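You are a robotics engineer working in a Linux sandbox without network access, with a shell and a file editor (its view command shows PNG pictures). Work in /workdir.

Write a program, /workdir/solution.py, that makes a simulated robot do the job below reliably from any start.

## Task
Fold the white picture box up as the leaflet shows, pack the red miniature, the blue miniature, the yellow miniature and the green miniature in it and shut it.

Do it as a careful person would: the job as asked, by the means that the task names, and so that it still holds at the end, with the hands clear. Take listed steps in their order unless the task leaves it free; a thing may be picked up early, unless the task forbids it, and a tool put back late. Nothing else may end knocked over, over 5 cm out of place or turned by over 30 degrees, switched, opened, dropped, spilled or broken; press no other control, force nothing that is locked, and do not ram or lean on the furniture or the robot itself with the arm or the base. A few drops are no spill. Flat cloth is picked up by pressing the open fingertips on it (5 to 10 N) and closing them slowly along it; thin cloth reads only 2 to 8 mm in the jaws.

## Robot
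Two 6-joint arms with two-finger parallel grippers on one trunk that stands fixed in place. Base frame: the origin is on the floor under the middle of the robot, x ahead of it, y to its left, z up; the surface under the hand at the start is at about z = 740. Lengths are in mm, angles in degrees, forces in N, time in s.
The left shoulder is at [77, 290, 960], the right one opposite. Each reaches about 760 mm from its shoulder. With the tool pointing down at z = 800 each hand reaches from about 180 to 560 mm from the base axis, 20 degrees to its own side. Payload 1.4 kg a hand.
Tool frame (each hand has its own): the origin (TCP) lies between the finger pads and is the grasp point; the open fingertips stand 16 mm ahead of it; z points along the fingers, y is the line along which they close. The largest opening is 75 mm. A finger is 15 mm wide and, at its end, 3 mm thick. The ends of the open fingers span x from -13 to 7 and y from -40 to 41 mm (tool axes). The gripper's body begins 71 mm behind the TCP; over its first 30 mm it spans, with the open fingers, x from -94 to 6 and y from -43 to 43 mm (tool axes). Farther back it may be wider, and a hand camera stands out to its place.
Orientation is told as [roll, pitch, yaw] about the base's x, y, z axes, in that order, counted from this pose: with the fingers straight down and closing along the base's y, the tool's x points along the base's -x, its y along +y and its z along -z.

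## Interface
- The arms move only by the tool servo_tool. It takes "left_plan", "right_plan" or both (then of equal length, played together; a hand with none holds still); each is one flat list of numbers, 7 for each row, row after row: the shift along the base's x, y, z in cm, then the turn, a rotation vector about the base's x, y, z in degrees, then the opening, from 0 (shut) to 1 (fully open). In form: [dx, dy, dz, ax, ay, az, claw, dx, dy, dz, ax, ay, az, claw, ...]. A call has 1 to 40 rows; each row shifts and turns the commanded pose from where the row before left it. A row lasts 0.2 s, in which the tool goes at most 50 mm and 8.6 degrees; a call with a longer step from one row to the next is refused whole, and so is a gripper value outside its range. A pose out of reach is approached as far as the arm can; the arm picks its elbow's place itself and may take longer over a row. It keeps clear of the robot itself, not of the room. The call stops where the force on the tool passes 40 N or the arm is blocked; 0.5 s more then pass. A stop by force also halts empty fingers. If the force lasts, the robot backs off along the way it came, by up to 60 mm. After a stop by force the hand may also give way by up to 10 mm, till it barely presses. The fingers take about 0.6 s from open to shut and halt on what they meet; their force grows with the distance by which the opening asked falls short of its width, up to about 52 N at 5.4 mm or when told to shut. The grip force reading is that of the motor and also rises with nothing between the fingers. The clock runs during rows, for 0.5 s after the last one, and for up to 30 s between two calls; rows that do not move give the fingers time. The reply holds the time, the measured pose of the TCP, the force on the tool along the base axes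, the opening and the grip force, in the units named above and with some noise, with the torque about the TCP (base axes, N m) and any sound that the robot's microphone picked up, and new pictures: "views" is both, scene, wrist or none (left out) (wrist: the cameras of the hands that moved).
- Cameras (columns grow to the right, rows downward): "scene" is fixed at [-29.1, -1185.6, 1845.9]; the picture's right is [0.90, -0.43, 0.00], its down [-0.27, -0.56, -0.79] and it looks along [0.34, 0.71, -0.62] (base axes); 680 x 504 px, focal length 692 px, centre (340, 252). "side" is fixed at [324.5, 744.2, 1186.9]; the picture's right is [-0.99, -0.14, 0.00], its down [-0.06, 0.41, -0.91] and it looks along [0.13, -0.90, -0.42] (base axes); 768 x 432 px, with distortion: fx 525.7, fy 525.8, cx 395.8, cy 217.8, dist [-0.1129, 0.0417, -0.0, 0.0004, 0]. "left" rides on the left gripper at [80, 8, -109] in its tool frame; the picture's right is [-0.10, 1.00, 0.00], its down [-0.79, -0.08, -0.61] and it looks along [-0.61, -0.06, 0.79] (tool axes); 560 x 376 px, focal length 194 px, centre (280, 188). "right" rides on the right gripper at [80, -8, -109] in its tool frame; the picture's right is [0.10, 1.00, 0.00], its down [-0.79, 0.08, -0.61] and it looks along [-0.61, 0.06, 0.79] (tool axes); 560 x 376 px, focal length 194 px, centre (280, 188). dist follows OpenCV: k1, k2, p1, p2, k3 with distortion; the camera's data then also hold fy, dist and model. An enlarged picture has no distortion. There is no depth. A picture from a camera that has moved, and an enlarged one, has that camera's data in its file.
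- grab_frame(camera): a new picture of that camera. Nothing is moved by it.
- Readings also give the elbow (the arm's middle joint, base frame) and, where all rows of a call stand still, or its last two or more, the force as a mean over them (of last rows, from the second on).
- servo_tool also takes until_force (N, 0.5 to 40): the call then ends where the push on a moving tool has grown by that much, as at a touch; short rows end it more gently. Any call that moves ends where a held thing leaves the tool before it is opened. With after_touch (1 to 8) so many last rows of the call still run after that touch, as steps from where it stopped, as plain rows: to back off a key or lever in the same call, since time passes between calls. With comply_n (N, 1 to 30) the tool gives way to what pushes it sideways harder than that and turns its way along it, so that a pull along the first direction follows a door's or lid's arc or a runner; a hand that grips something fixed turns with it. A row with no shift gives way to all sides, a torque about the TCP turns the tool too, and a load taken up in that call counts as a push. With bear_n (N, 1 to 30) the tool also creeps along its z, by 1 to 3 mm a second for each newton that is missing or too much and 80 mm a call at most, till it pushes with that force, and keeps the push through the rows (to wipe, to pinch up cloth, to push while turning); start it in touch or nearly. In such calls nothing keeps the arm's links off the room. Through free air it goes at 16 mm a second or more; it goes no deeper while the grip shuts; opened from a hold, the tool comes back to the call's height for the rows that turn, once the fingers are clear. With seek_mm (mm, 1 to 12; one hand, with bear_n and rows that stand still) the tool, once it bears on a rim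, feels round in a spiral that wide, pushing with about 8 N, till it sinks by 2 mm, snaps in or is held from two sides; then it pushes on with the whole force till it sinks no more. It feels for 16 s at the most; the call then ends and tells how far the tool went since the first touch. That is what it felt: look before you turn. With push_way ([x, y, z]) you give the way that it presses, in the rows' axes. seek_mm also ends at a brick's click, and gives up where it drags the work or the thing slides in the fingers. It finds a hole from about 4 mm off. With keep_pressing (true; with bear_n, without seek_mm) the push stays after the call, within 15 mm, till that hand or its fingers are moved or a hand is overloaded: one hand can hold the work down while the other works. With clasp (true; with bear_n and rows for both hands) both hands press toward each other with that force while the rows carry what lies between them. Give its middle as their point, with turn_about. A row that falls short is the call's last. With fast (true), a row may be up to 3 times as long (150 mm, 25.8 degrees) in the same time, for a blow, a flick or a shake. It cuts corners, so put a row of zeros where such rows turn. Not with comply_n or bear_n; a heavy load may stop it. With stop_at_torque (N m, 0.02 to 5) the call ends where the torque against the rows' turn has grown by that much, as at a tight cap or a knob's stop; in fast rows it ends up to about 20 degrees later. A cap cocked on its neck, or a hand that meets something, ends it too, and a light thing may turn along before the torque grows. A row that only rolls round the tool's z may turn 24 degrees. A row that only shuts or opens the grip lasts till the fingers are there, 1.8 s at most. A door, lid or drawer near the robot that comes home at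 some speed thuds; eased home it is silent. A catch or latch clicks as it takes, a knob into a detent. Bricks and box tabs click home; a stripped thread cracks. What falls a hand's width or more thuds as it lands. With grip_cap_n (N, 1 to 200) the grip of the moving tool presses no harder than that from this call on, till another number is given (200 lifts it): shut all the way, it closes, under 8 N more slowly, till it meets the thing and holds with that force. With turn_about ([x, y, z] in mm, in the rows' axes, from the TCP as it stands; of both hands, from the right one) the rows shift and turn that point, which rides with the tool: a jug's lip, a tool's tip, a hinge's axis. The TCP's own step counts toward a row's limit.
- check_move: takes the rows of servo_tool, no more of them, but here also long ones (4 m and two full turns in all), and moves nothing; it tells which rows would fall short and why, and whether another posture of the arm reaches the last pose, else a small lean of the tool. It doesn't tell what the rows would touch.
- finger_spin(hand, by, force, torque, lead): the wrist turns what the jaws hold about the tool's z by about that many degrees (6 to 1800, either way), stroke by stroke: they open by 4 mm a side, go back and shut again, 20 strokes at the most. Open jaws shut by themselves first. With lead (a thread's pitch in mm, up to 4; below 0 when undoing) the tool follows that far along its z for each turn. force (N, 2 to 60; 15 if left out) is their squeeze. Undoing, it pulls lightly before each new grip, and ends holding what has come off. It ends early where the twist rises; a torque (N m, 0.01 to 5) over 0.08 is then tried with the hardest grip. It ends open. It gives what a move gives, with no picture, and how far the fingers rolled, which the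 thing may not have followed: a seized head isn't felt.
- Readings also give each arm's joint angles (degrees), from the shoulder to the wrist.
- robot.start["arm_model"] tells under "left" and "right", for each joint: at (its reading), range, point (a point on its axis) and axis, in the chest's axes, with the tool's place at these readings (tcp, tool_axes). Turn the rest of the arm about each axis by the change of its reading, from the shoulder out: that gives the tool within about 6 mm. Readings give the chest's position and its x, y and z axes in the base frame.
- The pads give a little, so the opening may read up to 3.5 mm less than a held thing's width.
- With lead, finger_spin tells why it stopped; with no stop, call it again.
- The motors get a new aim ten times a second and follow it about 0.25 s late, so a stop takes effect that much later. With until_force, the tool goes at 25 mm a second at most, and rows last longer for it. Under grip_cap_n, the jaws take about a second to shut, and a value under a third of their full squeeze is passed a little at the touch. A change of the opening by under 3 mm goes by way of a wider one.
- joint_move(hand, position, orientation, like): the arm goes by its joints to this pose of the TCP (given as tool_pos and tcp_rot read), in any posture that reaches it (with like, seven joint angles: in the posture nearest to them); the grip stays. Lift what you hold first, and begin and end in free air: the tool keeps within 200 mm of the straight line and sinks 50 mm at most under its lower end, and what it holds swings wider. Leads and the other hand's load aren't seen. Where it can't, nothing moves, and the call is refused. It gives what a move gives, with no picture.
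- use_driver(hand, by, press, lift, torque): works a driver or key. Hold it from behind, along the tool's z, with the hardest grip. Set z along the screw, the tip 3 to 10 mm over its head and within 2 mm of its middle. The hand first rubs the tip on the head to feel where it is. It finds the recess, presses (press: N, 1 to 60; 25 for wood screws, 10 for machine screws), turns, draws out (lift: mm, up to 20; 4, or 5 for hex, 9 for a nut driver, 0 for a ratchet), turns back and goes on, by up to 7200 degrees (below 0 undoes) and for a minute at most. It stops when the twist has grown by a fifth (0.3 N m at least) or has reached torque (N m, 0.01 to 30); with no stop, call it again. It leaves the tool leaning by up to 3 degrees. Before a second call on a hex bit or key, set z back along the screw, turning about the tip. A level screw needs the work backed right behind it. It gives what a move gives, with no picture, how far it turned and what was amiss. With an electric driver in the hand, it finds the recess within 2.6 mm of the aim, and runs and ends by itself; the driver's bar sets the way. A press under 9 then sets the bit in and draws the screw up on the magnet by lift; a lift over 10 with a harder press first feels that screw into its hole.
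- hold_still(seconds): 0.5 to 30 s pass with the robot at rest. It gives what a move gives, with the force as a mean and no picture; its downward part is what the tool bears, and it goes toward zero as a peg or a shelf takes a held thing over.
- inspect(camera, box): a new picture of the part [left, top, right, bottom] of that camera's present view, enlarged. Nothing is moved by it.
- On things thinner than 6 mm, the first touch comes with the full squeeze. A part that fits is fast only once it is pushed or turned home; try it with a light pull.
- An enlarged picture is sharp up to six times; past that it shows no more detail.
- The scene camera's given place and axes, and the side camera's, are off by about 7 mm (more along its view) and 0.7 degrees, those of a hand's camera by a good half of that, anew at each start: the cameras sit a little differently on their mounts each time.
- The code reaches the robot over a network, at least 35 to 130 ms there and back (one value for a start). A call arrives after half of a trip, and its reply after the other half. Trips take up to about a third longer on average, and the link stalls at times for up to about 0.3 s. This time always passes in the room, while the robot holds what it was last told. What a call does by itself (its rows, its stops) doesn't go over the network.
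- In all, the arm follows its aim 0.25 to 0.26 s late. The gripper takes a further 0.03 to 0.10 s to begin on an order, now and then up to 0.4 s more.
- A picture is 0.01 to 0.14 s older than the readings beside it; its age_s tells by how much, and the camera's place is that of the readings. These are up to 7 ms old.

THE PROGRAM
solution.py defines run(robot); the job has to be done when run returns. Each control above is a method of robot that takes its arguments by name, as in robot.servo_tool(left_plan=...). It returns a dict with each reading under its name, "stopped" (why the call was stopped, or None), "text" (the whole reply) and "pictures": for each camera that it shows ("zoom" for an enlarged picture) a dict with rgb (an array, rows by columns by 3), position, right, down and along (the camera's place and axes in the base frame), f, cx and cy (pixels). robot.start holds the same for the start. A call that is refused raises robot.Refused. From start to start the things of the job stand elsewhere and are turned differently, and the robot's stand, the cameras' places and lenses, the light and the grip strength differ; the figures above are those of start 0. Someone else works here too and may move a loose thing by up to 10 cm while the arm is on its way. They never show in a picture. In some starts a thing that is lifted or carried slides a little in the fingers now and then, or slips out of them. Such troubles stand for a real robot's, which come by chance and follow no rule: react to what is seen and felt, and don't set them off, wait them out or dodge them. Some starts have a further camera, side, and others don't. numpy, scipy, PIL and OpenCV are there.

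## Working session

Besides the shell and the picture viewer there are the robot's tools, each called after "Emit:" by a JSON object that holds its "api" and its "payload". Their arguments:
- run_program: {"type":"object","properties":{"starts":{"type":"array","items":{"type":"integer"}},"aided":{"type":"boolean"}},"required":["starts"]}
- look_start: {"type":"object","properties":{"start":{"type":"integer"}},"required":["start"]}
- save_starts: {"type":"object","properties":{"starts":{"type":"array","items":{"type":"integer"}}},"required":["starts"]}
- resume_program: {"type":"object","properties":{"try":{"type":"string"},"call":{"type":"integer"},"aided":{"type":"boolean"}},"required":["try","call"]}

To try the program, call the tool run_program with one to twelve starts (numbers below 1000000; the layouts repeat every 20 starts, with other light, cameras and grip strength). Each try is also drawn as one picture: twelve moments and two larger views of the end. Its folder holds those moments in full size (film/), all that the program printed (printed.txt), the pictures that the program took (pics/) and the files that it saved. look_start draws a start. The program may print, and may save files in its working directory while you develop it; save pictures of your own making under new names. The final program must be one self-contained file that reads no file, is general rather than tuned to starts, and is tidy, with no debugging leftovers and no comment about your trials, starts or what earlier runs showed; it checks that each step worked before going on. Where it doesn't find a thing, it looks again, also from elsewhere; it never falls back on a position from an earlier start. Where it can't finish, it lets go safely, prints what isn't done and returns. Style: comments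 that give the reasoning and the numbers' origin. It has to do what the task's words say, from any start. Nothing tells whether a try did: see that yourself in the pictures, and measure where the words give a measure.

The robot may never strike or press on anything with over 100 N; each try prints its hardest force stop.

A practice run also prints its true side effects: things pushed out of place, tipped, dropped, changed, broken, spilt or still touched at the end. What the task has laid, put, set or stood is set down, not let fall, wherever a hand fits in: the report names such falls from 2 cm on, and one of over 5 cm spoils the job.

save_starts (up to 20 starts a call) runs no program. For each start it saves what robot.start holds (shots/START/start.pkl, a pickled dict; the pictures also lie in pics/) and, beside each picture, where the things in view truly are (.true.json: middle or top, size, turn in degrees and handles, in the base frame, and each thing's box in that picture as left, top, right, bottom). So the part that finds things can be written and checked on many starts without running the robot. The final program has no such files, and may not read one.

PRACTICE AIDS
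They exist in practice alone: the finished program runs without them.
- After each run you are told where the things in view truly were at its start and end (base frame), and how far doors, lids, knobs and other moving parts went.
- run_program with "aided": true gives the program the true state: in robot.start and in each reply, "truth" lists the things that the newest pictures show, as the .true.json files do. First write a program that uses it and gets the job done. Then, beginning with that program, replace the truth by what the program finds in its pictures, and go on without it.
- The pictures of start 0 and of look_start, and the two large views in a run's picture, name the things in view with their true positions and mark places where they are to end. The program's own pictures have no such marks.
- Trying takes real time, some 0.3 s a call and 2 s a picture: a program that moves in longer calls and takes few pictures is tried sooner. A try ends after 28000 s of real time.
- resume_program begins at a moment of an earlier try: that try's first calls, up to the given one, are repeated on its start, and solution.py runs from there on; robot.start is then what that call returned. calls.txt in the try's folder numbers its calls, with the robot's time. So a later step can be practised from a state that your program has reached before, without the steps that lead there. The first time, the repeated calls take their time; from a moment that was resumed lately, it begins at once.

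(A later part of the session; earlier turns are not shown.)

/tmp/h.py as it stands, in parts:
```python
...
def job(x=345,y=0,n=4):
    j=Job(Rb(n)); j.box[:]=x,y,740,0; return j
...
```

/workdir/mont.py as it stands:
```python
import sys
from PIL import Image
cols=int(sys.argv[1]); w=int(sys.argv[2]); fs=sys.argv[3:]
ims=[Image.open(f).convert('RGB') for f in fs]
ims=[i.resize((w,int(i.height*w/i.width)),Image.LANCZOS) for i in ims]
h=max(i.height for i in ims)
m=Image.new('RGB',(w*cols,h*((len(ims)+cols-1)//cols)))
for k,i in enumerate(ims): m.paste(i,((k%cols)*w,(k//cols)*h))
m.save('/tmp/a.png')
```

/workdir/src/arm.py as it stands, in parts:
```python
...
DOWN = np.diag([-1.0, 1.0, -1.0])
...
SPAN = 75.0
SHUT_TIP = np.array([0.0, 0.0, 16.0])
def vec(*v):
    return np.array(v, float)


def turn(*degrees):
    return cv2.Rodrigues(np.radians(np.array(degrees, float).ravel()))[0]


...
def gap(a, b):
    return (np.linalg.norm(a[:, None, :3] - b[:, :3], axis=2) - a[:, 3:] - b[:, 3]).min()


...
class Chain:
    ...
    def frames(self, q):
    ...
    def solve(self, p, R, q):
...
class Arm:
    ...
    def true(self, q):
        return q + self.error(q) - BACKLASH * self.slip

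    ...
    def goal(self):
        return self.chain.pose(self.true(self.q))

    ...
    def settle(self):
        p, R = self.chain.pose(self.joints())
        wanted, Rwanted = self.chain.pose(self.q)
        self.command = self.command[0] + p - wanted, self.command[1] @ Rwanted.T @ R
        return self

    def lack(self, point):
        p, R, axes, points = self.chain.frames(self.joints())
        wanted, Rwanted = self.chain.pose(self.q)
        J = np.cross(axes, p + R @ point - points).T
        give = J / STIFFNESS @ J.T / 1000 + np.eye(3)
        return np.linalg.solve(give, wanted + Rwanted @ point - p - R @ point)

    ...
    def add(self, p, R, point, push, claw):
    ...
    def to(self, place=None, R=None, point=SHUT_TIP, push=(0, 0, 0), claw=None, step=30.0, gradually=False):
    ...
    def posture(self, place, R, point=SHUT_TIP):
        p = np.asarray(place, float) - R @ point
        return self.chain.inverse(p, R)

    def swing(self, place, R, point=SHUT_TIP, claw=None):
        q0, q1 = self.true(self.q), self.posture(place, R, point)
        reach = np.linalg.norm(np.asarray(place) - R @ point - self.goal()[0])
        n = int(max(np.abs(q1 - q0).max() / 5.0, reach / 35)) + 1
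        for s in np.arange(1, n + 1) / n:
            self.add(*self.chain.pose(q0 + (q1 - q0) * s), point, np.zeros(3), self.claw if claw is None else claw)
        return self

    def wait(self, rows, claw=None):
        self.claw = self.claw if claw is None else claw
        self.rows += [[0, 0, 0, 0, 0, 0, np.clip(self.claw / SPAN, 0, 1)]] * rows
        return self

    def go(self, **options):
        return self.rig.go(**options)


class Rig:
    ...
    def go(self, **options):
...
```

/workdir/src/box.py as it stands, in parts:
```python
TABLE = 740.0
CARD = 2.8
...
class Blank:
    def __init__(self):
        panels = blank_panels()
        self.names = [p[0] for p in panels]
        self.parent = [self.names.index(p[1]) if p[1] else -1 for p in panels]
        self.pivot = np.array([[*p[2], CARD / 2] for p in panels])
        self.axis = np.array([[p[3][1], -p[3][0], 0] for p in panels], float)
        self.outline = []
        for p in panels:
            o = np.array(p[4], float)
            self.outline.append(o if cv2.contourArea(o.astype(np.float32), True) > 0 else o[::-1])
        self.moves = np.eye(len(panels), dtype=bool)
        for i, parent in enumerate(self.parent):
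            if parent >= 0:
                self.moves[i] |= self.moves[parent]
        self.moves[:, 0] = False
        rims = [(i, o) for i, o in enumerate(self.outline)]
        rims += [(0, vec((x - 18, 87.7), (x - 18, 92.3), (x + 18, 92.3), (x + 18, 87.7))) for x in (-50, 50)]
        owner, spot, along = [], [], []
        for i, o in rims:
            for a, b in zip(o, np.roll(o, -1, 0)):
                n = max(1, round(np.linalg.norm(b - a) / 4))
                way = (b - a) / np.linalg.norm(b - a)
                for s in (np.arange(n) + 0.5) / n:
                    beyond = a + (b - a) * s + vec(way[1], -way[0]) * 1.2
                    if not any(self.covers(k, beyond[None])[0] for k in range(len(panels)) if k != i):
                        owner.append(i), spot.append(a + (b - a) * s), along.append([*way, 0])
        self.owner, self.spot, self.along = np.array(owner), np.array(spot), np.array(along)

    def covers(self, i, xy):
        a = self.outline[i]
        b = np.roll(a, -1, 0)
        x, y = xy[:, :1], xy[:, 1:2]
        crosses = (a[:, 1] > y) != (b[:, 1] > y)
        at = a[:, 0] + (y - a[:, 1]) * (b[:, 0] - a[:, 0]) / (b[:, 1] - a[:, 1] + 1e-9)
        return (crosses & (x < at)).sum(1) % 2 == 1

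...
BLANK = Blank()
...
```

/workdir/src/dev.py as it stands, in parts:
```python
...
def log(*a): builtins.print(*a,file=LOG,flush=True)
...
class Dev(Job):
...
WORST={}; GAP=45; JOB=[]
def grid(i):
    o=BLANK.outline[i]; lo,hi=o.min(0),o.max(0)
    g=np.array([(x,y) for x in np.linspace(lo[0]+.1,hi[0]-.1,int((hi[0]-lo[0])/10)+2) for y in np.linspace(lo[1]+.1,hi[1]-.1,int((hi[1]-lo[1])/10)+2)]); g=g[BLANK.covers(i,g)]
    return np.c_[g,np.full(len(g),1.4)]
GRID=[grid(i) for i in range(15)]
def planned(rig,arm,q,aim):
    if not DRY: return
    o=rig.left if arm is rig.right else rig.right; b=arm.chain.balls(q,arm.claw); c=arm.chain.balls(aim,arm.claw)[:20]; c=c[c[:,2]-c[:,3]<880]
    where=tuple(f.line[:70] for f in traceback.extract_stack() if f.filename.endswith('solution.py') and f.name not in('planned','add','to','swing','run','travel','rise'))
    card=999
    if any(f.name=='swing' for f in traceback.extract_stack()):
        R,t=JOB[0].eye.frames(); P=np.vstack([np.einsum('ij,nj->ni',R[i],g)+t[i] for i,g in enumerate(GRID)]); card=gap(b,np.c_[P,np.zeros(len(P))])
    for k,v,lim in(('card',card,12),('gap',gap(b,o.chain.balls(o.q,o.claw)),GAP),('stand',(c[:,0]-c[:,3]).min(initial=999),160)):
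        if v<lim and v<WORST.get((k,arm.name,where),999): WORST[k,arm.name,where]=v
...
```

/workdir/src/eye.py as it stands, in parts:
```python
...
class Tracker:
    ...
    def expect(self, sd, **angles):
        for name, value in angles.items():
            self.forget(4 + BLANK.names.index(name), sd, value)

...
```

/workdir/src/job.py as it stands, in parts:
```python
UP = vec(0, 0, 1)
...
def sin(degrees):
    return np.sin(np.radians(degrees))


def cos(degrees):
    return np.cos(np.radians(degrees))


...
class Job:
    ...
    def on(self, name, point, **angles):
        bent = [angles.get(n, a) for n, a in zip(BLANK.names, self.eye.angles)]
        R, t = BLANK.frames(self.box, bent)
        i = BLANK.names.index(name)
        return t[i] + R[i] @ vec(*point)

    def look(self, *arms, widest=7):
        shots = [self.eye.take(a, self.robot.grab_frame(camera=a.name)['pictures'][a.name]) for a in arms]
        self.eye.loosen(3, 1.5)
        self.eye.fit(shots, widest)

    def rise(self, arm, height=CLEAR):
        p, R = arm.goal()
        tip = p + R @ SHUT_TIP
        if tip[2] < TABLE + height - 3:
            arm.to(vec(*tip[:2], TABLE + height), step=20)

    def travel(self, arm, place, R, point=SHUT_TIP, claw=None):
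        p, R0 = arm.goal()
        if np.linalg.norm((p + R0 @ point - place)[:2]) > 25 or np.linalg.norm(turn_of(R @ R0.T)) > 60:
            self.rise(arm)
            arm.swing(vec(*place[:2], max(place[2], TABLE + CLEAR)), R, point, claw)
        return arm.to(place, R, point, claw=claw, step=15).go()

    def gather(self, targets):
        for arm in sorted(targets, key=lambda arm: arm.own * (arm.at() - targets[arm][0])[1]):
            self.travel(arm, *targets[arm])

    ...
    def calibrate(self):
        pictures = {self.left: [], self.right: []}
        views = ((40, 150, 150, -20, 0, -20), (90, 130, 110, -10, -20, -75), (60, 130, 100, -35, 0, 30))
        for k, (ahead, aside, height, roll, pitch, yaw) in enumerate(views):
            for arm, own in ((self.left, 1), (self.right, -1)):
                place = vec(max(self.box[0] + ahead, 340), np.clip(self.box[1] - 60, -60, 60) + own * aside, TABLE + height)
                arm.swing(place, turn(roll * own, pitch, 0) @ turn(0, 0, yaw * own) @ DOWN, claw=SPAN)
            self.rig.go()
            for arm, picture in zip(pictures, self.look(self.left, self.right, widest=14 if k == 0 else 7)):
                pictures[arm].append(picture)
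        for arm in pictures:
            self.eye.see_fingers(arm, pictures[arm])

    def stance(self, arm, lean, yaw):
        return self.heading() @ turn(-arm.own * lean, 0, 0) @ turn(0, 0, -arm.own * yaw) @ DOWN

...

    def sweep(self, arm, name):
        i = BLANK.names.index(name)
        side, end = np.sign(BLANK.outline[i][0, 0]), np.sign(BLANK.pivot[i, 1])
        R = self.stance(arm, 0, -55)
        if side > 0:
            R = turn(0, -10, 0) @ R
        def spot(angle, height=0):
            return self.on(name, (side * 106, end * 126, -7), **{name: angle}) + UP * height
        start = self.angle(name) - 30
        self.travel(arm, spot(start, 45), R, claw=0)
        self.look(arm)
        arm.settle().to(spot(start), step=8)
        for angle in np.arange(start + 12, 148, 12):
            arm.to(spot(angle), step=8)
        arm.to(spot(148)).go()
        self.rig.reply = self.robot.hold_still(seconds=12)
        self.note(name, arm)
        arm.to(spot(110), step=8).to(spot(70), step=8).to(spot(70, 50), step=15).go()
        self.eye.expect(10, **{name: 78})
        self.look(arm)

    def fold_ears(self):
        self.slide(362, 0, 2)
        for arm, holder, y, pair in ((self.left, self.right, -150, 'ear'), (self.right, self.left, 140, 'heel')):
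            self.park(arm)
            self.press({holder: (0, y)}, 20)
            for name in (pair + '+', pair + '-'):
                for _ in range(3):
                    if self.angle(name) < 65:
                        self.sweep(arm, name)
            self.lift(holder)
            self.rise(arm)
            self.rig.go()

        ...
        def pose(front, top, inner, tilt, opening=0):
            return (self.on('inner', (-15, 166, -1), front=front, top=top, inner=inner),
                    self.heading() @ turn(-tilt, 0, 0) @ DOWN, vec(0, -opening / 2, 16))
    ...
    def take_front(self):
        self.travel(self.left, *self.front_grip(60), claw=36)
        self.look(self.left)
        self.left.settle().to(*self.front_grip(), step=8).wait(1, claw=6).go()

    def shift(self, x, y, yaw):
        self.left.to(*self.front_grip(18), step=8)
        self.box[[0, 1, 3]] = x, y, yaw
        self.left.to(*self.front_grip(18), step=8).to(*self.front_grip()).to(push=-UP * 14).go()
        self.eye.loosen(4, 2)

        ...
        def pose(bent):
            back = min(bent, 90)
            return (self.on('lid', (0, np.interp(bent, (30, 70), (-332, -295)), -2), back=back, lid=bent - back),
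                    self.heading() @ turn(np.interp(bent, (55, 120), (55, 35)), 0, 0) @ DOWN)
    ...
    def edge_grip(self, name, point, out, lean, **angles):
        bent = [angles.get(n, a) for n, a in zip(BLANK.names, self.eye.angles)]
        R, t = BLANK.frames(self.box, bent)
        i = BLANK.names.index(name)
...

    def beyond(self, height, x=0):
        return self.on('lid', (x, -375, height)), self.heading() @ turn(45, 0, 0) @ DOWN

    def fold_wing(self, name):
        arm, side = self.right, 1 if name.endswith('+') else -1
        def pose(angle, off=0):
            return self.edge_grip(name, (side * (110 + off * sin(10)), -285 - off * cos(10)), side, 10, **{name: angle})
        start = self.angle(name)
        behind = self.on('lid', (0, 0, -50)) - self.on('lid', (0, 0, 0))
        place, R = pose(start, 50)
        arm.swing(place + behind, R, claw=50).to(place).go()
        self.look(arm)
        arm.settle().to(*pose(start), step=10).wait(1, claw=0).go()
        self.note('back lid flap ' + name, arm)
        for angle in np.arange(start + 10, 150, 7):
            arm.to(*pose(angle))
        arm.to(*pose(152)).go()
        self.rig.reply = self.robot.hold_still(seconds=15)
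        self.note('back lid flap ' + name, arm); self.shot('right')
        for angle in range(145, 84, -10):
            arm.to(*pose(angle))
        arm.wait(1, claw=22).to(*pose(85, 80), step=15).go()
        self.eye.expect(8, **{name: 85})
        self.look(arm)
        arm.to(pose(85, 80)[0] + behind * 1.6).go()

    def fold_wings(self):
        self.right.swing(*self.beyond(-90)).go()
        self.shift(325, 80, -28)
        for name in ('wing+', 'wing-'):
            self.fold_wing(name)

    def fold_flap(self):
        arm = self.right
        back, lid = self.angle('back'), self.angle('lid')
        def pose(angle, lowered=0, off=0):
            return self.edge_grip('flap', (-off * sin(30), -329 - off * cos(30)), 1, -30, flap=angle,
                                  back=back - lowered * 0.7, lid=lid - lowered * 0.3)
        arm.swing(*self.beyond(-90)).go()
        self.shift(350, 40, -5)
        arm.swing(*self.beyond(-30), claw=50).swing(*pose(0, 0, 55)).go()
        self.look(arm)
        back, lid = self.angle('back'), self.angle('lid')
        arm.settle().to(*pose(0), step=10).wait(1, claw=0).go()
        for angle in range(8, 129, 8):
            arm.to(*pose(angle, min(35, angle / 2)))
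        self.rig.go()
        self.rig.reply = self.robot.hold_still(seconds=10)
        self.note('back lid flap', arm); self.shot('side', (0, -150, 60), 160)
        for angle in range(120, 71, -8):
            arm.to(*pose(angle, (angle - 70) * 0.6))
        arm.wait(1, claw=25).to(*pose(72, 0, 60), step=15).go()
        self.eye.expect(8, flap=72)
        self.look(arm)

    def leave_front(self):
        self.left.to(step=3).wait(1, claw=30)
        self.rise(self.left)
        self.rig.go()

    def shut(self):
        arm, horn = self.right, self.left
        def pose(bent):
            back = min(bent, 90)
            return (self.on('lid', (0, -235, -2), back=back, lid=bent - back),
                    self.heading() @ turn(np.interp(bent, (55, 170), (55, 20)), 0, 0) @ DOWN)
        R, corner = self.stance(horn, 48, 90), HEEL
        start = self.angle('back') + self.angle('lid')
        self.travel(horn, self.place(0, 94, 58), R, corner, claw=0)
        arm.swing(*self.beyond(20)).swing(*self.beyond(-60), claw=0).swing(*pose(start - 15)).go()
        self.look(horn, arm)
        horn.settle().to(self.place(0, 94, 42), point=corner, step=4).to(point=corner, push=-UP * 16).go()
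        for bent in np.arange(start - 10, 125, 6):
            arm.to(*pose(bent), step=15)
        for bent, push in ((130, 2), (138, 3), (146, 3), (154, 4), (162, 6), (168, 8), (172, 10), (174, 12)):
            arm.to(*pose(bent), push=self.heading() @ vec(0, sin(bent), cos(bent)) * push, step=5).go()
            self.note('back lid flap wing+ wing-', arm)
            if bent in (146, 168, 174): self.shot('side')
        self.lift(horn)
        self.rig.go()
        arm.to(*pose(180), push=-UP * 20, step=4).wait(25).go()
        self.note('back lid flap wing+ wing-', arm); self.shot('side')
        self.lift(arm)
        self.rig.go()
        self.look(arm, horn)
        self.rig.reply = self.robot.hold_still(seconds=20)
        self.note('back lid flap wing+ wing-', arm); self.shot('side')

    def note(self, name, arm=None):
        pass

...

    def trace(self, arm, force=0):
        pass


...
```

```bash
cd /workdir && cat > /tmp/s5.py <<'E'
exec(open('/tmp/h.py').read())
j=job(360,0,4); Rr=j.right
def room(p,R):
    try: return Rr.chain.room(Rr.posture(p,R))
    except Unreachable: return 0
res=[]
for x in (325,360):
   for y in (-60,0,80):
    for psi in (25,12,0,-12):
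     for lean in (30,40):
        j.box[:]=x,y,740,psi; w=[]
        for T in (54,66):
            for th,low,off in ((0,0,55),(0,0,0),(40,20,0),(70,35,0),(128,35,0),(72,0,0),(72,0,50)):
                w.append(room(*j.edge_grip('flap',(-off*sin(lean),-329-off*cos(lean)),1,-lean,flap=th,back=50-low*.7,lid=T-50-low*.3)))
                if w[-1]==0: break
            if w[-1]==0: break
        if min(w)>2: res.append((round(min(w)),x,y,psi,lean))
print(sorted(res)[::-1][:24])
E
python3 /tmp/s5.py
```

```text
[(30, 360, 0, 25, 40), (29, 360, 80, 25, 40), (27, 325, 0, 25, 40), (27, 325, 0, 25, 30), (26, 325, 80, 25, 40), (25, 360, 0, 25, 30), (24, 360, -60, 12, 30), (23, 360, 0, 12, 40), (22, 360, 80, 25, 30), (22, 360, -60, 12, 40), (22, 325, -60, 12, 30), (21, 360, -60, 25, 40), (20, 325, 80, 25, 30), (20, 325, 0, 12, 40), (19, 360, 0, 12, 30), (18, 360, -60, 0, 40), (17, 325, 0, 12, 30), (16, 360, 80, 12, 40), (16, 325, -60, 25, 40), (15, 325, 80, 12, 40), (15, 325, -60, 25, 30), (14, 360, 0, 0, 40), (14, 360, -60, 25, 30), (14, 360, -60, 0, 30)]
```

```bash
cd /workdir && python3 - <<'E'
s=open('src/job.py').read()
s=s.replace("(-off * sin(30), -329 - off * cos(30)), 1, -30","(-off * sin(35), -329 - off * cos(35)), 1, -35").replace("self.shift(350, 40, -5)","self.shift(335, 20, 20)")
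s=s.replace("        arm.swing(place + behind, R, claw=50).to(place).go()","        arm.swing(place + behind * 1.5, R, claw=50).to(place).go()")
s=s.replace("    def leave_front(self):\n","    def leave_front(self):\n        self.right.swing(*self.beyond(20)).swing(*self.beyond(-80)).go()\n        self.shift(360, 0, 0)\n")
s=s.replace("arm.swing(*self.beyond(20)).swing(*self.beyond(-60), claw=0).swing(*pose(start - 15)).go()","arm.swing(*self.beyond(-80), claw=0).swing(*pose(start - 15)).go()")
open('src/job.py','w').write(s)
E
./mk 4 066 end pre seat raise_lid fold_wings fold_flap leave_front shut
```

```text
resume try 066_start4 call 384
dry ok
CRASH Unreachable('joints [ -4.  53.  40. 109.  50. -32.]')
  at fold_flap arm.swing(*self.beyond(-30), claw=50).swing(*pose(0, 0, 55)).go()
  at swing q0, q1 = self.true(self.q), self.posture(place, R, point)
  at posture return self.chain.inverse(p, R)
WARN ('card', 'right', ('self.fold_wing(name)', 'arm.swing(place + behind * 1.5, R, claw=50).to(place).go()')) 9
```

```bash
cd /workdir && python3 - <<'E'
s=open('src/arm.py').read()
a=s.index("    def swing(self"); b=s.index("    def wait(self")
s=s[:a]+'''    def swing(self, q1, claw):
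        q0 = self.true(self.q)
        reach = np.linalg.norm(self.chain.pose(q1)[0] - self.goal()[0])
        n = int(max(np.abs(q1 - q0).max() / 5.0, reach / 35)) + 1
        for s in np.arange(1, n + 1) / n:
            self.add(*self.chain.pose(q0 + (q1 - q0) * s), SHUT_TIP, np.zeros(3), claw)
        return self

'''+s[b:]
s=s.rstrip('\n')+'''


MARGINS = vec(25, 50, 40, 170, -640)
SWEEP = vec(6, 6, 5, 3.5, 3, 1.8)


class Route:
    def __init__(self, arm, other, things, opening):
        self.arm, self.things, self.opening = arm, things, opening
        self.other = other.chain.balls(other.true(other.q), other.claw)

    def clearance(self, q):
        balls = self.arm.chain.balls(q, self.opening)
        x, bottom = balls[:, 0], balls[:, 2] - balls[:, 3]
        return vec(gap(balls[:20], self.things), gap(balls, self.other), bottom.min() - TABLE,
                   (x - balls[:, 3] + np.maximum(0, bottom - 880) * 2)[:20].min(), -(x + balls[:, 3]).max())

    def slack(self, path, ends, enough):
        worst = 0.0
        for a, b in zip(path, path[1:]):
            n = int(np.linalg.norm((b - a) * SWEEP) / 18) + 1
            for q in np.linspace(a, b, n + 1)[1:]:
                needs = [clear - 4 + 0.1 * np.linalg.norm((q - end) * SWEEP) for end, clear in ends]
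                worst = min(worst, (self.clearance(q) - np.min([MARGINS, *needs], 0)).min())
                if worst < enough:
                    return worst
        return worst

    def find(self, goal):
        chain, start = self.arm.chain, self.arm.true(self.arm.q)
        ends = [(q, self.clearance(q)) for q in (start, goal)]
        chance = np.random.default_rng(0)
        def stray(q, size):
            return np.clip(q + chance.normal(size=6) * size / SWEEP, chain.limits[:, 0] + 6, chain.limits[:, 1] - 6)
        def backed(q, by):
            p, R = chain.pose(q)
            try:
                return stray(chain.solve(p - R[:, 2] * by / 2 + (0, 0, by / 2), R, q), 0)
            except Unreachable:
                return q
        paths = [[start, goal]]
        for by in (25, 50, 90):
            first, last = backed(start, by), backed(goal, by)
            paths += [[start, first, goal], [start, last, goal], [start, first, last, goal]]
            paths += [[start, first, stray((first + last) / 2, size), last, goal] for size in np.linspace(30, 140, 60)]
        paths.sort(key=lambda path: np.linalg.norm(np.diff(path, axis=0) * SWEEP, axis=1).sum())
        best, most = None, -np.inf
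        for path in paths:
            slack = self.slack(path, ends, most)
            if slack > most:
                best, most = path, slack
            if most >= 0:
                break
        self.most = most
        return best[1:]
'''
open('src/arm.py','w').write(s)

s=open('src/box.py').read()
s=s.replace("    def covers(self, i, xy):","""        self.dots = []
        for i, o in enumerate(self.outline):
            low, high = o.min(0) + 0.1, o.max(0) - 0.1
            x, y = np.meshgrid(*[np.linspace(a, b, int((b - a) / 18) + 2) for a, b in zip(low, high)])
            dots = np.c_[x.ravel(), y.ravel(), np.full(x.size, CARD / 2)]
            self.dots.append(dots[self.covers(i, dots[:, :2])])

    def covers(self, i, xy):""").replace("np.array(along)\n\n        self.dots","np.array(along)\n        self.dots")
open('src/box.py','w').write(s)

s=open('src/job.py').read()
a=s.index("    def travel(self"); b=s.index("    def gather(self")
s=s[:a]+'''    def route(self, arm, place, R, point=SHUT_TIP, claw=None):
        claw = arm.claw if claw is None else claw
        card = np.vstack([dots @ R.T + t for dots, R, t in zip(BLANK.dots, *self.eye.frames())])
        route = Route(arm, self.right if arm is self.left else self.left, np.c_[card, np.zeros(len(card))], max(claw, arm.claw))
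        path = route.find(arm.posture(place, R, point))
        self.routed(route, path)
        for q in path:
            arm.swing(q, arm.claw if len(path) > 1 and q is path[0] else claw)
        return arm

    def travel(self, arm, *target, **options):
        return self.route(arm, *target, **options).go()

'''+s[b:]
s=s.replace("arm.swing(place, turn(roll * own, pitch, 0) @ turn(0, 0, yaw * own) @ DOWN, claw=SPAN)","arm.swing(arm.posture(place, turn(roll * own, pitch, 0) @ turn(0, 0, yaw * own) @ DOWN), SPAN)")
a=s.index("    def beyond(self"); b=s.index("    def fold_wing(")
s=s[:a]+s[b:]
s=s.replace("""        behind = self.on('lid', (0, 0, -50)) - self.on('lid', (0, 0, 0))
        place, R = pose(start, 50)
        arm.swing(place + behind * 1.5, R, claw=50).to(place).go()
""","        self.travel(arm, *pose(start, 50), claw=50)\n")
s=s.replace("        arm.to(pose(85, 80)[0] + behind * 1.6).go()\n","").replace("*pose(85, 80), step=15","*pose(85, 55), step=15")
s=s.replace("self.right.swing(*self.beyond(-90)).go()\n","self.stand_back()\n").replace("arm.swing(*self.beyond(-90)).go()\n","self.stand_back()\n")
s=s.replace("arm.swing(*self.beyond(-30), claw=50).swing(*pose(0, 0, 55)).go()","self.travel(arm, *pose(0, 0, 55), claw=50)")
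s=s.replace("self.right.swing(*self.beyond(20)).swing(*self.beyond(-80)).go()","self.stand_back()")
s=s.replace("arm.swing(*self.beyond(-80), claw=0).swing(*pose(start - 15)).go()","self.travel(arm, *pose(start - 15), claw=0)")
s=s.replace("    def fold_wing(self","    def stand_back(self):\n        self.travel(self.right, vec(380, -380, TABLE + 190), turn(25, -15, 0) @ DOWN)\n\n    def fold_wing(self")
s=s.replace("    def note(self, name, arm=None):","    def routed(self, route, path):\n        pass\n\n    def note(self, name, arm=None):")
open('src/job.py','w').write(s)
d=open('src/dev.py').read()
a=d.index("    card=999"); b=d.index("    for k,v,lim in(")
d=d[:a]+d[b:]
d=d.replace("('card',card,12),","").replace("'travel','rise')","'travel','rise','route')")
a=d.index("def grid(i)"); b=d.index("def planned")
d=d[:a]+d[b:]
d=d.replace("    def trace(s","    def routed(s,route,path):\n        if route.most<0: log('ROUTE',route.arm.name,'%.0f'%route.most,len(path),[f.line[:60] for f in traceback.extract_stack()[-5:-2]][-2:])\n    def trace(s")
open('src/dev.py','w').write(d)
E
time ./mk 4 066 end pre seat raise_lid fold_wings fold_flap leave_front shut
```

```text
resume try 066_start4 call 384
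dry ok
real	0m3.206s
user	0m3.056s
sys	0m0.216s
```

Emit:
{"api": "resume_program", "payload": {"try": "066_start4", "call": 384, "aided": true}}

```text
start 4: the program ran to its end; ended at 873 s after 97 calls; force stops 0; side effects: flat box lid is still touched; picture: runs/067_start4/film.png
truly, at the start (base frame, mm): white picture box middle [328.0, 4.0, 741.0], turned 170.0 degrees; red miniature middle [573.0, -113.0, 754.0], turned 85.0 degrees; white picture box inside top [327.0, 3.0, 743.0], turned 170.0 degrees; blue miniature middle [585.0, -31.0, 754.0], turned 80.0 degrees; yellow miniature middle [596.0, 50.0, 754.0], turned 83.0 degrees; green miniature middle [607.0, 131.0, 754.0], turned 79.0 degrees; white picture box back wall middle [308.0, -110.0, 741.0], turned to -0.0 degrees (shut 90.0, open 0.0); white picture box inner wall middle [355.0, 164.0, 741.0], turned to 0.0 degrees (shut 90.0, open 0.0); white picture box wall top middle [351.0, 142.0, 741.0], turned to 0.0 degrees (shut 90.0, open 0.0); white picture box front wall middle [347.0, 119.0, 741.0], turned to -0.0 degrees (shut 90.0, open 0.0); white picture box left back ear middle [417.0, -128.0, 741.0], turned to 0.0 degrees (shut 90.0, open 0.0); white picture box lid middle [289.0, -220.0, 741.0], turned to 0.0 degrees (shut 90.0, open 0.0); white picture box right back ear middle [199.0, -91.0, 741.0], turned to 0.0 degrees (shut 90.0, open 0.0); white picture box right front ear middle [238.0, 139.0, 741.0], turned to 0.0 degrees (shut 90.0, open 0.0); white picture box left front ear middle [457.0, 101.0, 741.0], turned to 0.0 degrees (shut 90.0, open 0.0); white picture box left lid wing middle [389.0, -239.0, 741.0], turned to 0.0 degrees (shut 90.0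, open 0.0)
truly, at the end (base frame, mm): white picture box middle [331.0, 181.0, 741.0], turned -170.0 degrees; red miniature middle [573.0, -113.0, 754.0], turned 85.0 degrees; white picture box inside top [331.0, 179.0, 743.0], turned -170.0 degrees; blue miniature middle [585.0, -31.0, 754.0], turned 80.0 degrees; yellow miniature middle [596.0, 50.0, 754.0], turned 83.0 degrees; green miniature middle [607.0, 131.0, 754.0], turned 79.0 degrees; white picture box lid middle [359.0, 21.0, 834.0], turned to 65.1 degrees (shut 90.0, open 0.0); white picture box left back ear middle [418.0, 94.0, 761.0], turned to 71.1 degrees (shut 90.0, open 0.0); white picture box left lid wing middle [446.0, 49.0, 841.0], turned to 76.3 degrees (shut 90.0, open 0.0); white picture box back wall middle [351.0, 67.0, 744.0], turned to 7.7 degrees (shut 90.0, open 0.0); white picture box right lid wing middle [270.0, 19.0, 841.0], turned to 87.7 degrees (shut 90.0, open 0.0); white picture box lid flap middle [361.0, 7.0, 930.0], turned to 75.5 degrees (shut 90.0, open 0.0); white picture box right back ear middle [279.0, 72.0, 761.0], turned to 77.5 degrees (shut 90.0, open 0.0); white picture box left side middle [422.0, 197.0, 761.0], turned to 89.0 degrees (shut 90.0, open 0.0); white picture box right side middle [241.0, 165.0, 761.0], turned to 89.1 degrees (shut 90.0, open 0.0); white picture box wall top middle [315.0, 273.0, 780.0], turned to 90.8 degrees (shut 90.0, open 0.0)
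truly, parts that move: white picture box back wall turns from 90 (shut) to 0 (open) degrees: -0 at the start, -0 to 13.4 on the way, 7.7 at the end; white picture box inner wall turns from 90 (shut) to 0 (open) degrees: 0 at the start, 0 to 102.5 on the way, 88.1 at the end; white picture box wall top turns from 90 (shut) to 0 (open) degrees: 0 at the start, 0 to 90.9 on the way, 90.8 at the end; white picture box front wall turns from 90 (shut) to 0 (open) degrees: -0 at the start, -0 to 90.6 on the way, 89.2 at the end; white picture box left back ear turns from 90 (shut) to 0 (open) degrees: 0 at the start, 0 to 72.1 on the way, 71.1 at the end; white picture box lid turns from 90 (shut) to 0 (open) degrees: 0 at the start, -2.1 to 114.7 on the way, 65.1 at the end; white picture box right back ear turns from 90 (shut) to 0 (open) degrees: 0 at the start, 0 to 117.6 on the way, 77.5 at the end; white picture box right front ear turns from 90 (shut) to 0 (open) degrees: 0 at the start, 0 to 90 on the way, 89.5 at the end
```

```bash
cd /workdir && ./lg 4 80
```

```text
== pre #384
== seat #385
v000 #387 l 33/82 (382 -12 740 -4) off (-2 5 1) front=89 top=77 inner=101 lid=-2 ear+=90 heel+=71 back=3 ear-=90 side+=88 side-=88 heel-=77
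  >> 388 heard: click, click
    front=90 top=90 inner=89 side+=89 o0.0/0.0 g38 e (-1 -2 -9) push (0 0 -28) F (0 1 24)
== raise_lid #390
v001 #392 l 114/202 (383 -9 740 -3) off (-1 8 2) top=90 inner=89
v003 #397 rl 170/450 (361 16 740 -1) off (-2 8 2) inner=91
v004 zoom side
    back=3 lid=1 flap=0 top=90 o0.0/0.0 g42 e (-2 1 -1) push (0 0 0) F (2 -3 -2)
    back=3 lid=115 flap=2 top=90 o0.0/0.0 g42 e (-0 -1 -1) push (0 0 0) F (-4 -2 -1)
v005 zoom side
v007 #409 rl 74/166 (358 17 740 -1) off (-3 7 2) lid=62
== fold_wings #409
  jump (18.4 -10.4 5.6)
v008 #413 r 84/247 (338 71 740 -24) off (-8 8 -0) lid=58 back=5
    back=5 lid=57 flap=1 wing+=-1 o2.2/0.0 g55 e (-2 2 -1) push (0 0 0) F (1 1 2)
    back=5 lid=52 flap=-8 wing+=134 o3.1/0.0 g55 e (12 -10 3) push (0 0 0) F (9 -2 1)
v009 zoom right
v010 #422 r 160/370 (339 71 740 -25) off (-4 7 1) wing+=80 lid=55
v011 #424 r 104/218 (338 76 740 -25) off (-5 12 1) wing-=19
  >> 425 right hand OOR: row 6 (row 6: the arm would meet the robot's body; short by 6.0 mm and 0.0 degrees)
    back=5 lid=55 flap=-1 wing-=19 o50.2/0.0 g0 e (-0 -3 6) push (0 0 0) F (-1 -1 1)
    back=5 lid=51 flap=-1 wing-=147 o1.9/0.0 g55 e (-1 2 9) push (0 0 0) F (2 3 -2)
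v012 zoom right
v013 #433 r 98/343 (337 75 740 -26) off (-3 9 2) lid=52 wing-=88
== fold_flap #433
v014 #437 r 78/243 (336 19 740 21) off (0 8 4) 
    back=5 lid=22 flap=128 o2.4/0.0 g55 e (-2 -5 7) push (0 0 0) F (0 -1 7)
v015 zoom side
v016 #444 r 158/298 (336 19 740 18) off (0 8 1) lid=44 flap=76
== leave_front #444
== shut #447
v018 #451 lr 111/261 (361 -1 740 -1) off (-2 6 1) top=88
    back=11 lid=94 flap=76 wing+=79 wing-=88 o0.0/0.0 g42 e (-1 1 -2) push (0 2 -1) F (-6 -2 1)
    back=13 lid=94 flap=76 wing+=78 wing-=88 o0.0/0.0 g41 e (-0 -6 2) push (0 2 -2) F (-2 -6 4)
    back=13 lid=94 flap=76 wing+=78 wing-=87 o0.0/0.0 g41 e (-4 -20 -12) push (0 2 -2) F (-1 -7 2)
v019 zoom side
    back=13 lid=94 flap=76 wing+=78 wing-=87 o0.0/0.0 g41 e (-5 -30 -12) push (0 2 -4) F (-4 -9 4)
    back=13 lid=95 flap=76 wing+=77 wing-=87 o0.0/0.0 g41 e (-6 -40 -16) push (0 2 -6) F (-2 -9 6)
    back=10 lid=96 flap=76 wing+=77 wing-=87 o0.0/0.0 g41 e (-9 -48 -23) push (0 2 -8) F (-2 -10 5)
v020 zoom side
    back=6 lid=101 flap=76 wing+=77 wing-=88 o0.0/0.0 g41 e (-10 -52 -25) push (0 1 -10) F (-3 -10 7)
    back=2 lid=104 flap=76 wing+=77 wing-=90 o0.0/0.0 g41 e (-9 -53 -29) push (0 1 -12) F (-2 -11 9)
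v021 zoom side
  >> 473 the right forearm leant on something, up to 9 N
    back=3 lid=73 flap=76 wing+=76 wing-=88 o0.0/0.0 g41 e (10 -37 -39) push (0 0 -20) F (-0 -2 7)
v022 zoom side
  >> 476 the right forearm leant on something, up to 9 N
  jump (-32.0 187.0 12.0)
v024 #478 rl 156/196 (324 188 740 12) off (-7 8 2) wing+=76 top=91 inner=88 lid=65 back=8
    back=8 lid=65 flap=76 wing+=76 wing-=88 o0.0/0.0 g42 e (1 -3 -1) push (0 0 0) F (2 0 -1)
v025 zoom side
== end #481
```

```bash
cd /workdir
python3 - <<'E'
s=open('src/job.py').read()
a=s.index("    def sweep(self"); b=s.index("    def fold_ears")
s=s[:a]+'''    def sweep(self, arm, name, final):
        i = BLANK.names.index(name)
        side, end = np.sign(BLANK.outline[i][0, 0]), np.sign(BLANK.pivot[i, 1])
        R = self.stance(arm, 0, -55)
        if side > 0:
            R = turn(0, -10, 0) @ R
        def spot(angle, height=0):
            return self.on(name, (side * 108, end * 126, -6), **{name: angle}) + UP * height
        start = self.angle(name) - 30
        self.travel(arm, spot(start, 45), R, claw=0)
        self.look(arm)
        arm.settle().to(spot(start), step=8)
        for angle in np.arange(start + 12, final, 12):
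            arm.to(spot(angle), step=8)
        arm.to(spot(final)).go()
        for _ in range(3):
            self.note(name, arm)
            arm.to(push=np.clip(arm.push + 0.8 * arm.lack(SHUT_TIP), -4, 4)).wait(2).go()
        self.rig.reply = self.robot.hold_still(seconds=10)
        self.note(name, arm)
        arm.to(spot(120), step=8).to(spot(95), step=8).to(spot(70), step=8).to(spot(70, 50), step=15).go()
        self.eye.expect(10, **{name: 0.6 * final})
        self.look(arm)

    def tuck(self, arm, name):
        final = 153
        for _ in range(4):
            if self.angle(name) > 86:
                return
            self.sweep(arm, name, final)
            final = min(175, final + (92 - self.angle(name)) / 0.6)

'''+s[b:]
s=s.replace("""                for _ in range(3):
                    if self.angle(name) < 65:
                        self.sweep(arm, name)
""","                self.tuck(arm, name)\n")
open('src/job.py','w').write(s)
E
cat > src/x.py <<'E'
def pre(self):
    self.take_front(); self.shift(362,0,0)
    for n in ('heel+','heel-'): self.tuck(self.right,n)
    self.stand_back(); self.left.to(step=3).wait(1,claw=36); self.rise(self.left); self.rig.go()
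Dev.pre=pre
E
./mk 4 067 raise_lid pre raise_lid fold_wings fold_flap leave_front shut
```

```text
resume try 067_start4 call 390
dry ok
WARN ('gap', 'right', ("for n in ('heel+','heel-'): self.tuck(self.right,n)", 'self.sweep(arm, name, final)', 'arm.to(spot(angle), step=8)')) 43
WARN ('gap', 'right', ("for n in ('heel+','heel-'): self.tuck(self.right,n)", 'self.sweep(arm, name, final)', 'arm.to(spot(final)).go()')) 41
WARN ('gap', 'right', ("for n in ('heel+','heel-'): self.tuck(self.right,n)", 'self.sweep(arm, name, final)', 'arm.to(push=np.clip(arm.push + 0.8 * arm.lack(SHUT_TIP), -4
```

Emit:
{"api": "resume_program", "payload": {"try": "067_start4", "call": 390, "aided": true}}

```text
start 4: the program ran to its end; ended at 936 s after 123 calls; force stops 0; side effects: flat box lid is still touched; picture: runs/068_start4/film.png
truly, at the start (base frame, mm): white picture box middle [328.0, 4.0, 741.0], turned 170.0 degrees; red miniature middle [573.0, -113.0, 754.0], turned 85.0 degrees; white picture box inside top [327.0, 3.0, 743.0], turned 170.0 degrees; blue miniature middle [585.0, -31.0, 754.0], turned 80.0 degrees; yellow miniature middle [596.0, 50.0, 754.0], turned 83.0 degrees; green miniature middle [607.0, 131.0, 754.0], turned 79.0 degrees; white picture box back wall middle [308.0, -110.0, 741.0], turned to -0.0 degrees (shut 90.0, open 0.0); white picture box inner wall middle [355.0, 164.0, 741.0], turned to 0.0 degrees (shut 90.0, open 0.0); white picture box wall top middle [351.0, 142.0, 741.0], turned to 0.0 degrees (shut 90.0, open 0.0); white picture box front wall middle [347.0, 119.0, 741.0], turned to -0.0 degrees (shut 90.0, open 0.0); white picture box left back ear middle [417.0, -128.0, 741.0], turned to 0.0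 degrees (shut 90.0, open 0.0); white picture box lid middle [289.0, -220.0, 741.0], turned to 0.0 degrees (shut 90.0, open 0.0); white picture box right back ear middle [199.0, -91.0, 741.0], turned to 0.0 degrees (shut 90.0, open 0.0); white picture box right front ear middle [238.0, 139.0, 741.0], turned to 0.0 degrees (shut 90.0, open 0.0); white picture box left front ear middle [457.0, 101.0, 741.0], turned to 0.0 degrees (shut 90.0, open 0.0); white picture box left lid wing middle [389.0, -239.0, 741.0], turned to 0.0 degrees (shut 90.0, open 0.0)
truly, at the end (base frame, mm): white picture box middle [371.0, 98.0, 741.0], turned 173.0 degrees; red miniature middle [573.0, -113.0, 754.0], turned 85.0 degrees; white picture box inside top [371.0, 96.0, 743.0], turned 173.0 degrees; blue miniature middle [585.0, -31.0, 754.0], turned 80.0 degrees; yellow miniature middle [596.0, 50.0, 754.0], turned 83.0 degrees; green miniature middle [607.0, 131.0, 754.0], turned 79.0 degrees; white picture box lid flap middle [383.0, 191.0, 821.0], turned to -9.2 degrees (shut 90.0, open 0.0); white picture box lid middle [370.0, 88.0, 798.0], turned to 83.4 degrees (shut 90.0, open 0.0); white picture box wall top middle [382.0, 190.0, 781.0], turned to 86.4 degrees (shut 90.0, open 0.0); white picture box inner wall middle [382.0, 187.0, 762.0], turned to 92.6 degrees (shut 90.0, open 0.0); white picture box front wall middle [383.0, 194.0, 761.0], turned to 89.2 degrees (shut 90.0, open 0.0); white picture box right lid wing middle [283.0, 104.0, 784.0], turned to 86.9 degrees (shut 90.0, open 0.0); white picture box back wall middle [359.0, 0.0, 761.0], turned to 85.5 degrees (shut 90.0, open 0.0); white picture box right front ear middle [315.0, 199.0, 761.0], turned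 to 89.5 degrees (shut 90.0, open 0.0); white picture box left lid wing middle [471.0, 78.0, 800.0], turned to -6.1 degrees (shut 90.0, open 0.0); white picture box right side middle [280.0, 109.0, 761.0], turned to 88.9 degrees (shut 90.0, open 0.0)
truly, parts that move: white picture box back wall turns from 90 (shut) to 0 (open) degrees: -0 at the start, -0 to 90.7 on the way, 85.5 at the end; white picture box inner wall turns from 90 (shut) to 0 (open) degrees: 0 at the start, 0 to 101.3 on the way, 92.6 at the end; white picture box wall top turns from 90 (shut) to 0 (open) degrees: 0 at the start, 0 to 90.3 on the way, 86.4 at the end; white picture box front wall turns from 90 (shut) to 0 (open) degrees: -0 at the start, -0 to 90.6 on the way, 89.2 at the end; white picture box left back ear turns from 90 (shut) to 0 (open) degrees: 0 at the start, 0 to 145.9 on the way, 86.8 at the end; white picture box lid turns from 90 (shut) to 0 (open) degrees: 0 at the start, -2.1 to 92.9 on the way, 83.4 at the end; white picture box right back ear turns from 90 (shut) to 0 (open) degrees: 0 at the start, 0 to 155.6 on the way, 90.4 at the end; white picture box right front ear turns from 90 (shut) to 0 (open) degrees: 0 at the start, 0 to 90 on the way, 89.5 at the end
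```

```bash
cd /workdir && ./lg 4 90
```

```text
== pre #390
v000 #392 l 113/202 (383 -9 740 -3) off (-1 8 2) front=89 top=90 inner=89 lid=-2 ear+=90 heel+=71 back=3 ear-=90 side+=89 side-=89 heel-=77
v001 #396 r 90/122 (365 -1 740 -1) off (2 9 2) inner=91
    heel+=141 o0.0/0.0 g43 e (-1 -4 0) push (0 0 0) F (-5 -4 2)
    heel+=143 o0.0/0.0 g42 e (-1 -2 0) push (0 1 -0) F (-3 -2 1)
    heel+=145 o0.0/0.0 g42 e (-0 -1 -0) push (0 1 -1) F (-2 -2 2)
    heel+=146 o0.0/0.0 g42 e (-0 -1 -0) push (0 1 -1) F (-4 -3 2)
v002 #407 r 128/158 (363 -2 740 -1) off (0 8 2) heel+=87
v003 #409 r 107/206 (362 -1 740 -1) off (-1 9 2) 
    heel-=154 o0.0/0.0 g42 e (-2 -4 0) push (0 0 0) F (2 -1 0)
    heel-=155 o0.0/0.0 g42 e (-2 -2 0) push (0 0 -0) F (0 -0 -0)
    heel-=156 o0.0/0.0 g42 e (-2 -2 0) push (0 1 -1) F (-2 -2 1)
    heel-=153 o0.0/0.0 g42 e (1 1 0) push (0 1 -1) F (1 -1 1)
v004 #420 r 131/224 (362 -1 740 -1) off (-1 9 2) heel-=91
== raise_lid #422
v005 #424 l 116/211 (362 -2 740 -1) off (-1 8 2) top=88
v007 #429 rl 163/459 (359 16 740 -1) off (-3 8 2) inner=93
v008 zoom side
    back=3 lid=0 flap=0 top=88 o0.0/0.0 g43 e (-1 2 -1) push (0 0 0) F (2 -4 -3)
    back=3 lid=32 flap=1 top=88 o0.0/0.0 g42 e (-0 0 1) push (0 0 0) F (-4 -2 0)
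v009 zoom side
v011 #441 rl 53/502 (359 21 739 1) off (-2 9 4) lid=15
== fold_wings #441
  >> 444 right hand OOR: row 8 (row 8: the arm would meet the robot's body; short by 12.0 mm and 4.0 degrees)
  jump (17.0 -8.5 6.5)
v012 #445 r 39/87 (341 71 739 -23) off (-3 8 2) back=43
  >> 446 right hand OOR: row 1 (row 1: the arm would meet the robot's body; short by 34.0 mm and 6.0 degrees)
    back=43 lid=15 flap=1 wing+=0 o49.9/0.0 g0 e (-7 -139 -76) push (0 0 0) F (0 0 2)
  >> 448 right hand OOR: row 39 (row 39: joint 6 at its end (1 is at the shoulder); short by 3.0 mm and 4.0 degrees)
    back=43 lid=14 flap=1 wing+=0 o0.0/0.0 g40 e (-12 -141 -82) push (0 0 0) F (3 -0 0)
v013 zoom right
v014 #454 r 32/126 (337 71 739 -23) off (-8 7 2) 
  >> 455 right hand OOR: row 2 (row 2: joint 4 at its end (1 is at the shoulder); short by 6.0 mm and 0.0 degrees)
v015 #456 r 45/134 (336 71 739 -23) off (-9 7 2) 
    back=43 lid=11 flap=1 wing-=-2 o1.9/0.0 g55 e (2 2 9) push (0 0 0) F (-2 -2 1)
    back=43 lid=13 flap=-12 wing-=148 o1.9/0.0 g55 e (-1 -1 8) push (0 0 0) F (-0 4 -0)
v016 zoom right
v017 #465 r 123/337 (341 78 740 -23) off (-3 14 3) lid=13 wing-=86
== fold_flap #465
v018 #469 r 53/216 (337 16 740 22) off (-4 5 5) 
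    back=42 lid=12 flap=126 o1.9/0.0 g55 e (-2 1 -2) push (0 0 0) F (-1 1 1)
v019 zoom side
v020 #476 r 69/308 (336 14 740 18) off (-5 3 1) flap=74
== leave_front #476
== shut #479
  jump (3.1 98.2 -6.3)
v022 #483 lr 66/256 (364 87 740 -10) off (-4 -8 -3) top=86 back=16
    back=91 lid=32 flap=74 wing+=0 wing-=86 o0.0/0.0 g42 e (-3 1 -1) push (0 2 -1) F (-0 -1 1)
    back=91 lid=42 flap=74 wing+=0 wing-=86 o0.0/0.0 g42 e (-5 3 -1) push (0 2 -2) F (-7 -5 2)
    back=91 lid=44 flap=74 wing+=0 wing-=86 o0.0/0.0 g42 e (-5 -3 6) push (0 2 -2) F (-6 -8 6)
v023 zoom side
    back=91 lid=44 flap=74 wing+=0 wing-=86 o0.0/0.0 g42 e (-5 -10 17) push (0 2 -4) F (-6 -11 11)
    back=91 lid=44 flap=74 wing+=0 wing-=86 o0.0/0.0 g42 e (-5 -15 29) push (0 2 -6) F (-5 -14 19)
    back=91 lid=45 flap=72 wing+=0 wing-=86 o0.0/0.0 g42 e (-6 -18 38) push (0 2 -8) F (-5 -14 24)
v024 zoom side
    back=91 lid=45 flap=71 wing+=0 wing-=86 o0.0/0.0 g42 e (-6 -20 41) push (0 1 -10) F (-5 -14 26)
    back=91 lid=45 flap=70 wing+=0 wing-=86 o0.0/0.0 g42 e (-6 -21 42) push (0 1 -12) F (-1 -12 32)
v025 zoom side
    back=88 lid=92 flap=-30 wing+=0 wing-=87 o0.0/0.0 g42 e (-5 -18 -3) push (0 0 -20) F (-2 -3 26)
v026 zoom side
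v028 #510 rl 187/446 (366 98 740 -7) off (-5 0 0) wing+=-6 lid=84 back=86 flap=-9
    back=86 lid=83 flap=-9 wing+=-6 wing-=87 o0.0/0.0 g41 e (-2 -2 -2) push (0 0 0) F (1 0 -2)
v029 zoom side
== end #513
```

```bash
cd /workdir && python3 mont.py 3 520 runs/068_start4/v0{09,19,20,21,22,23}.jpg
```

```text
(no output)
```

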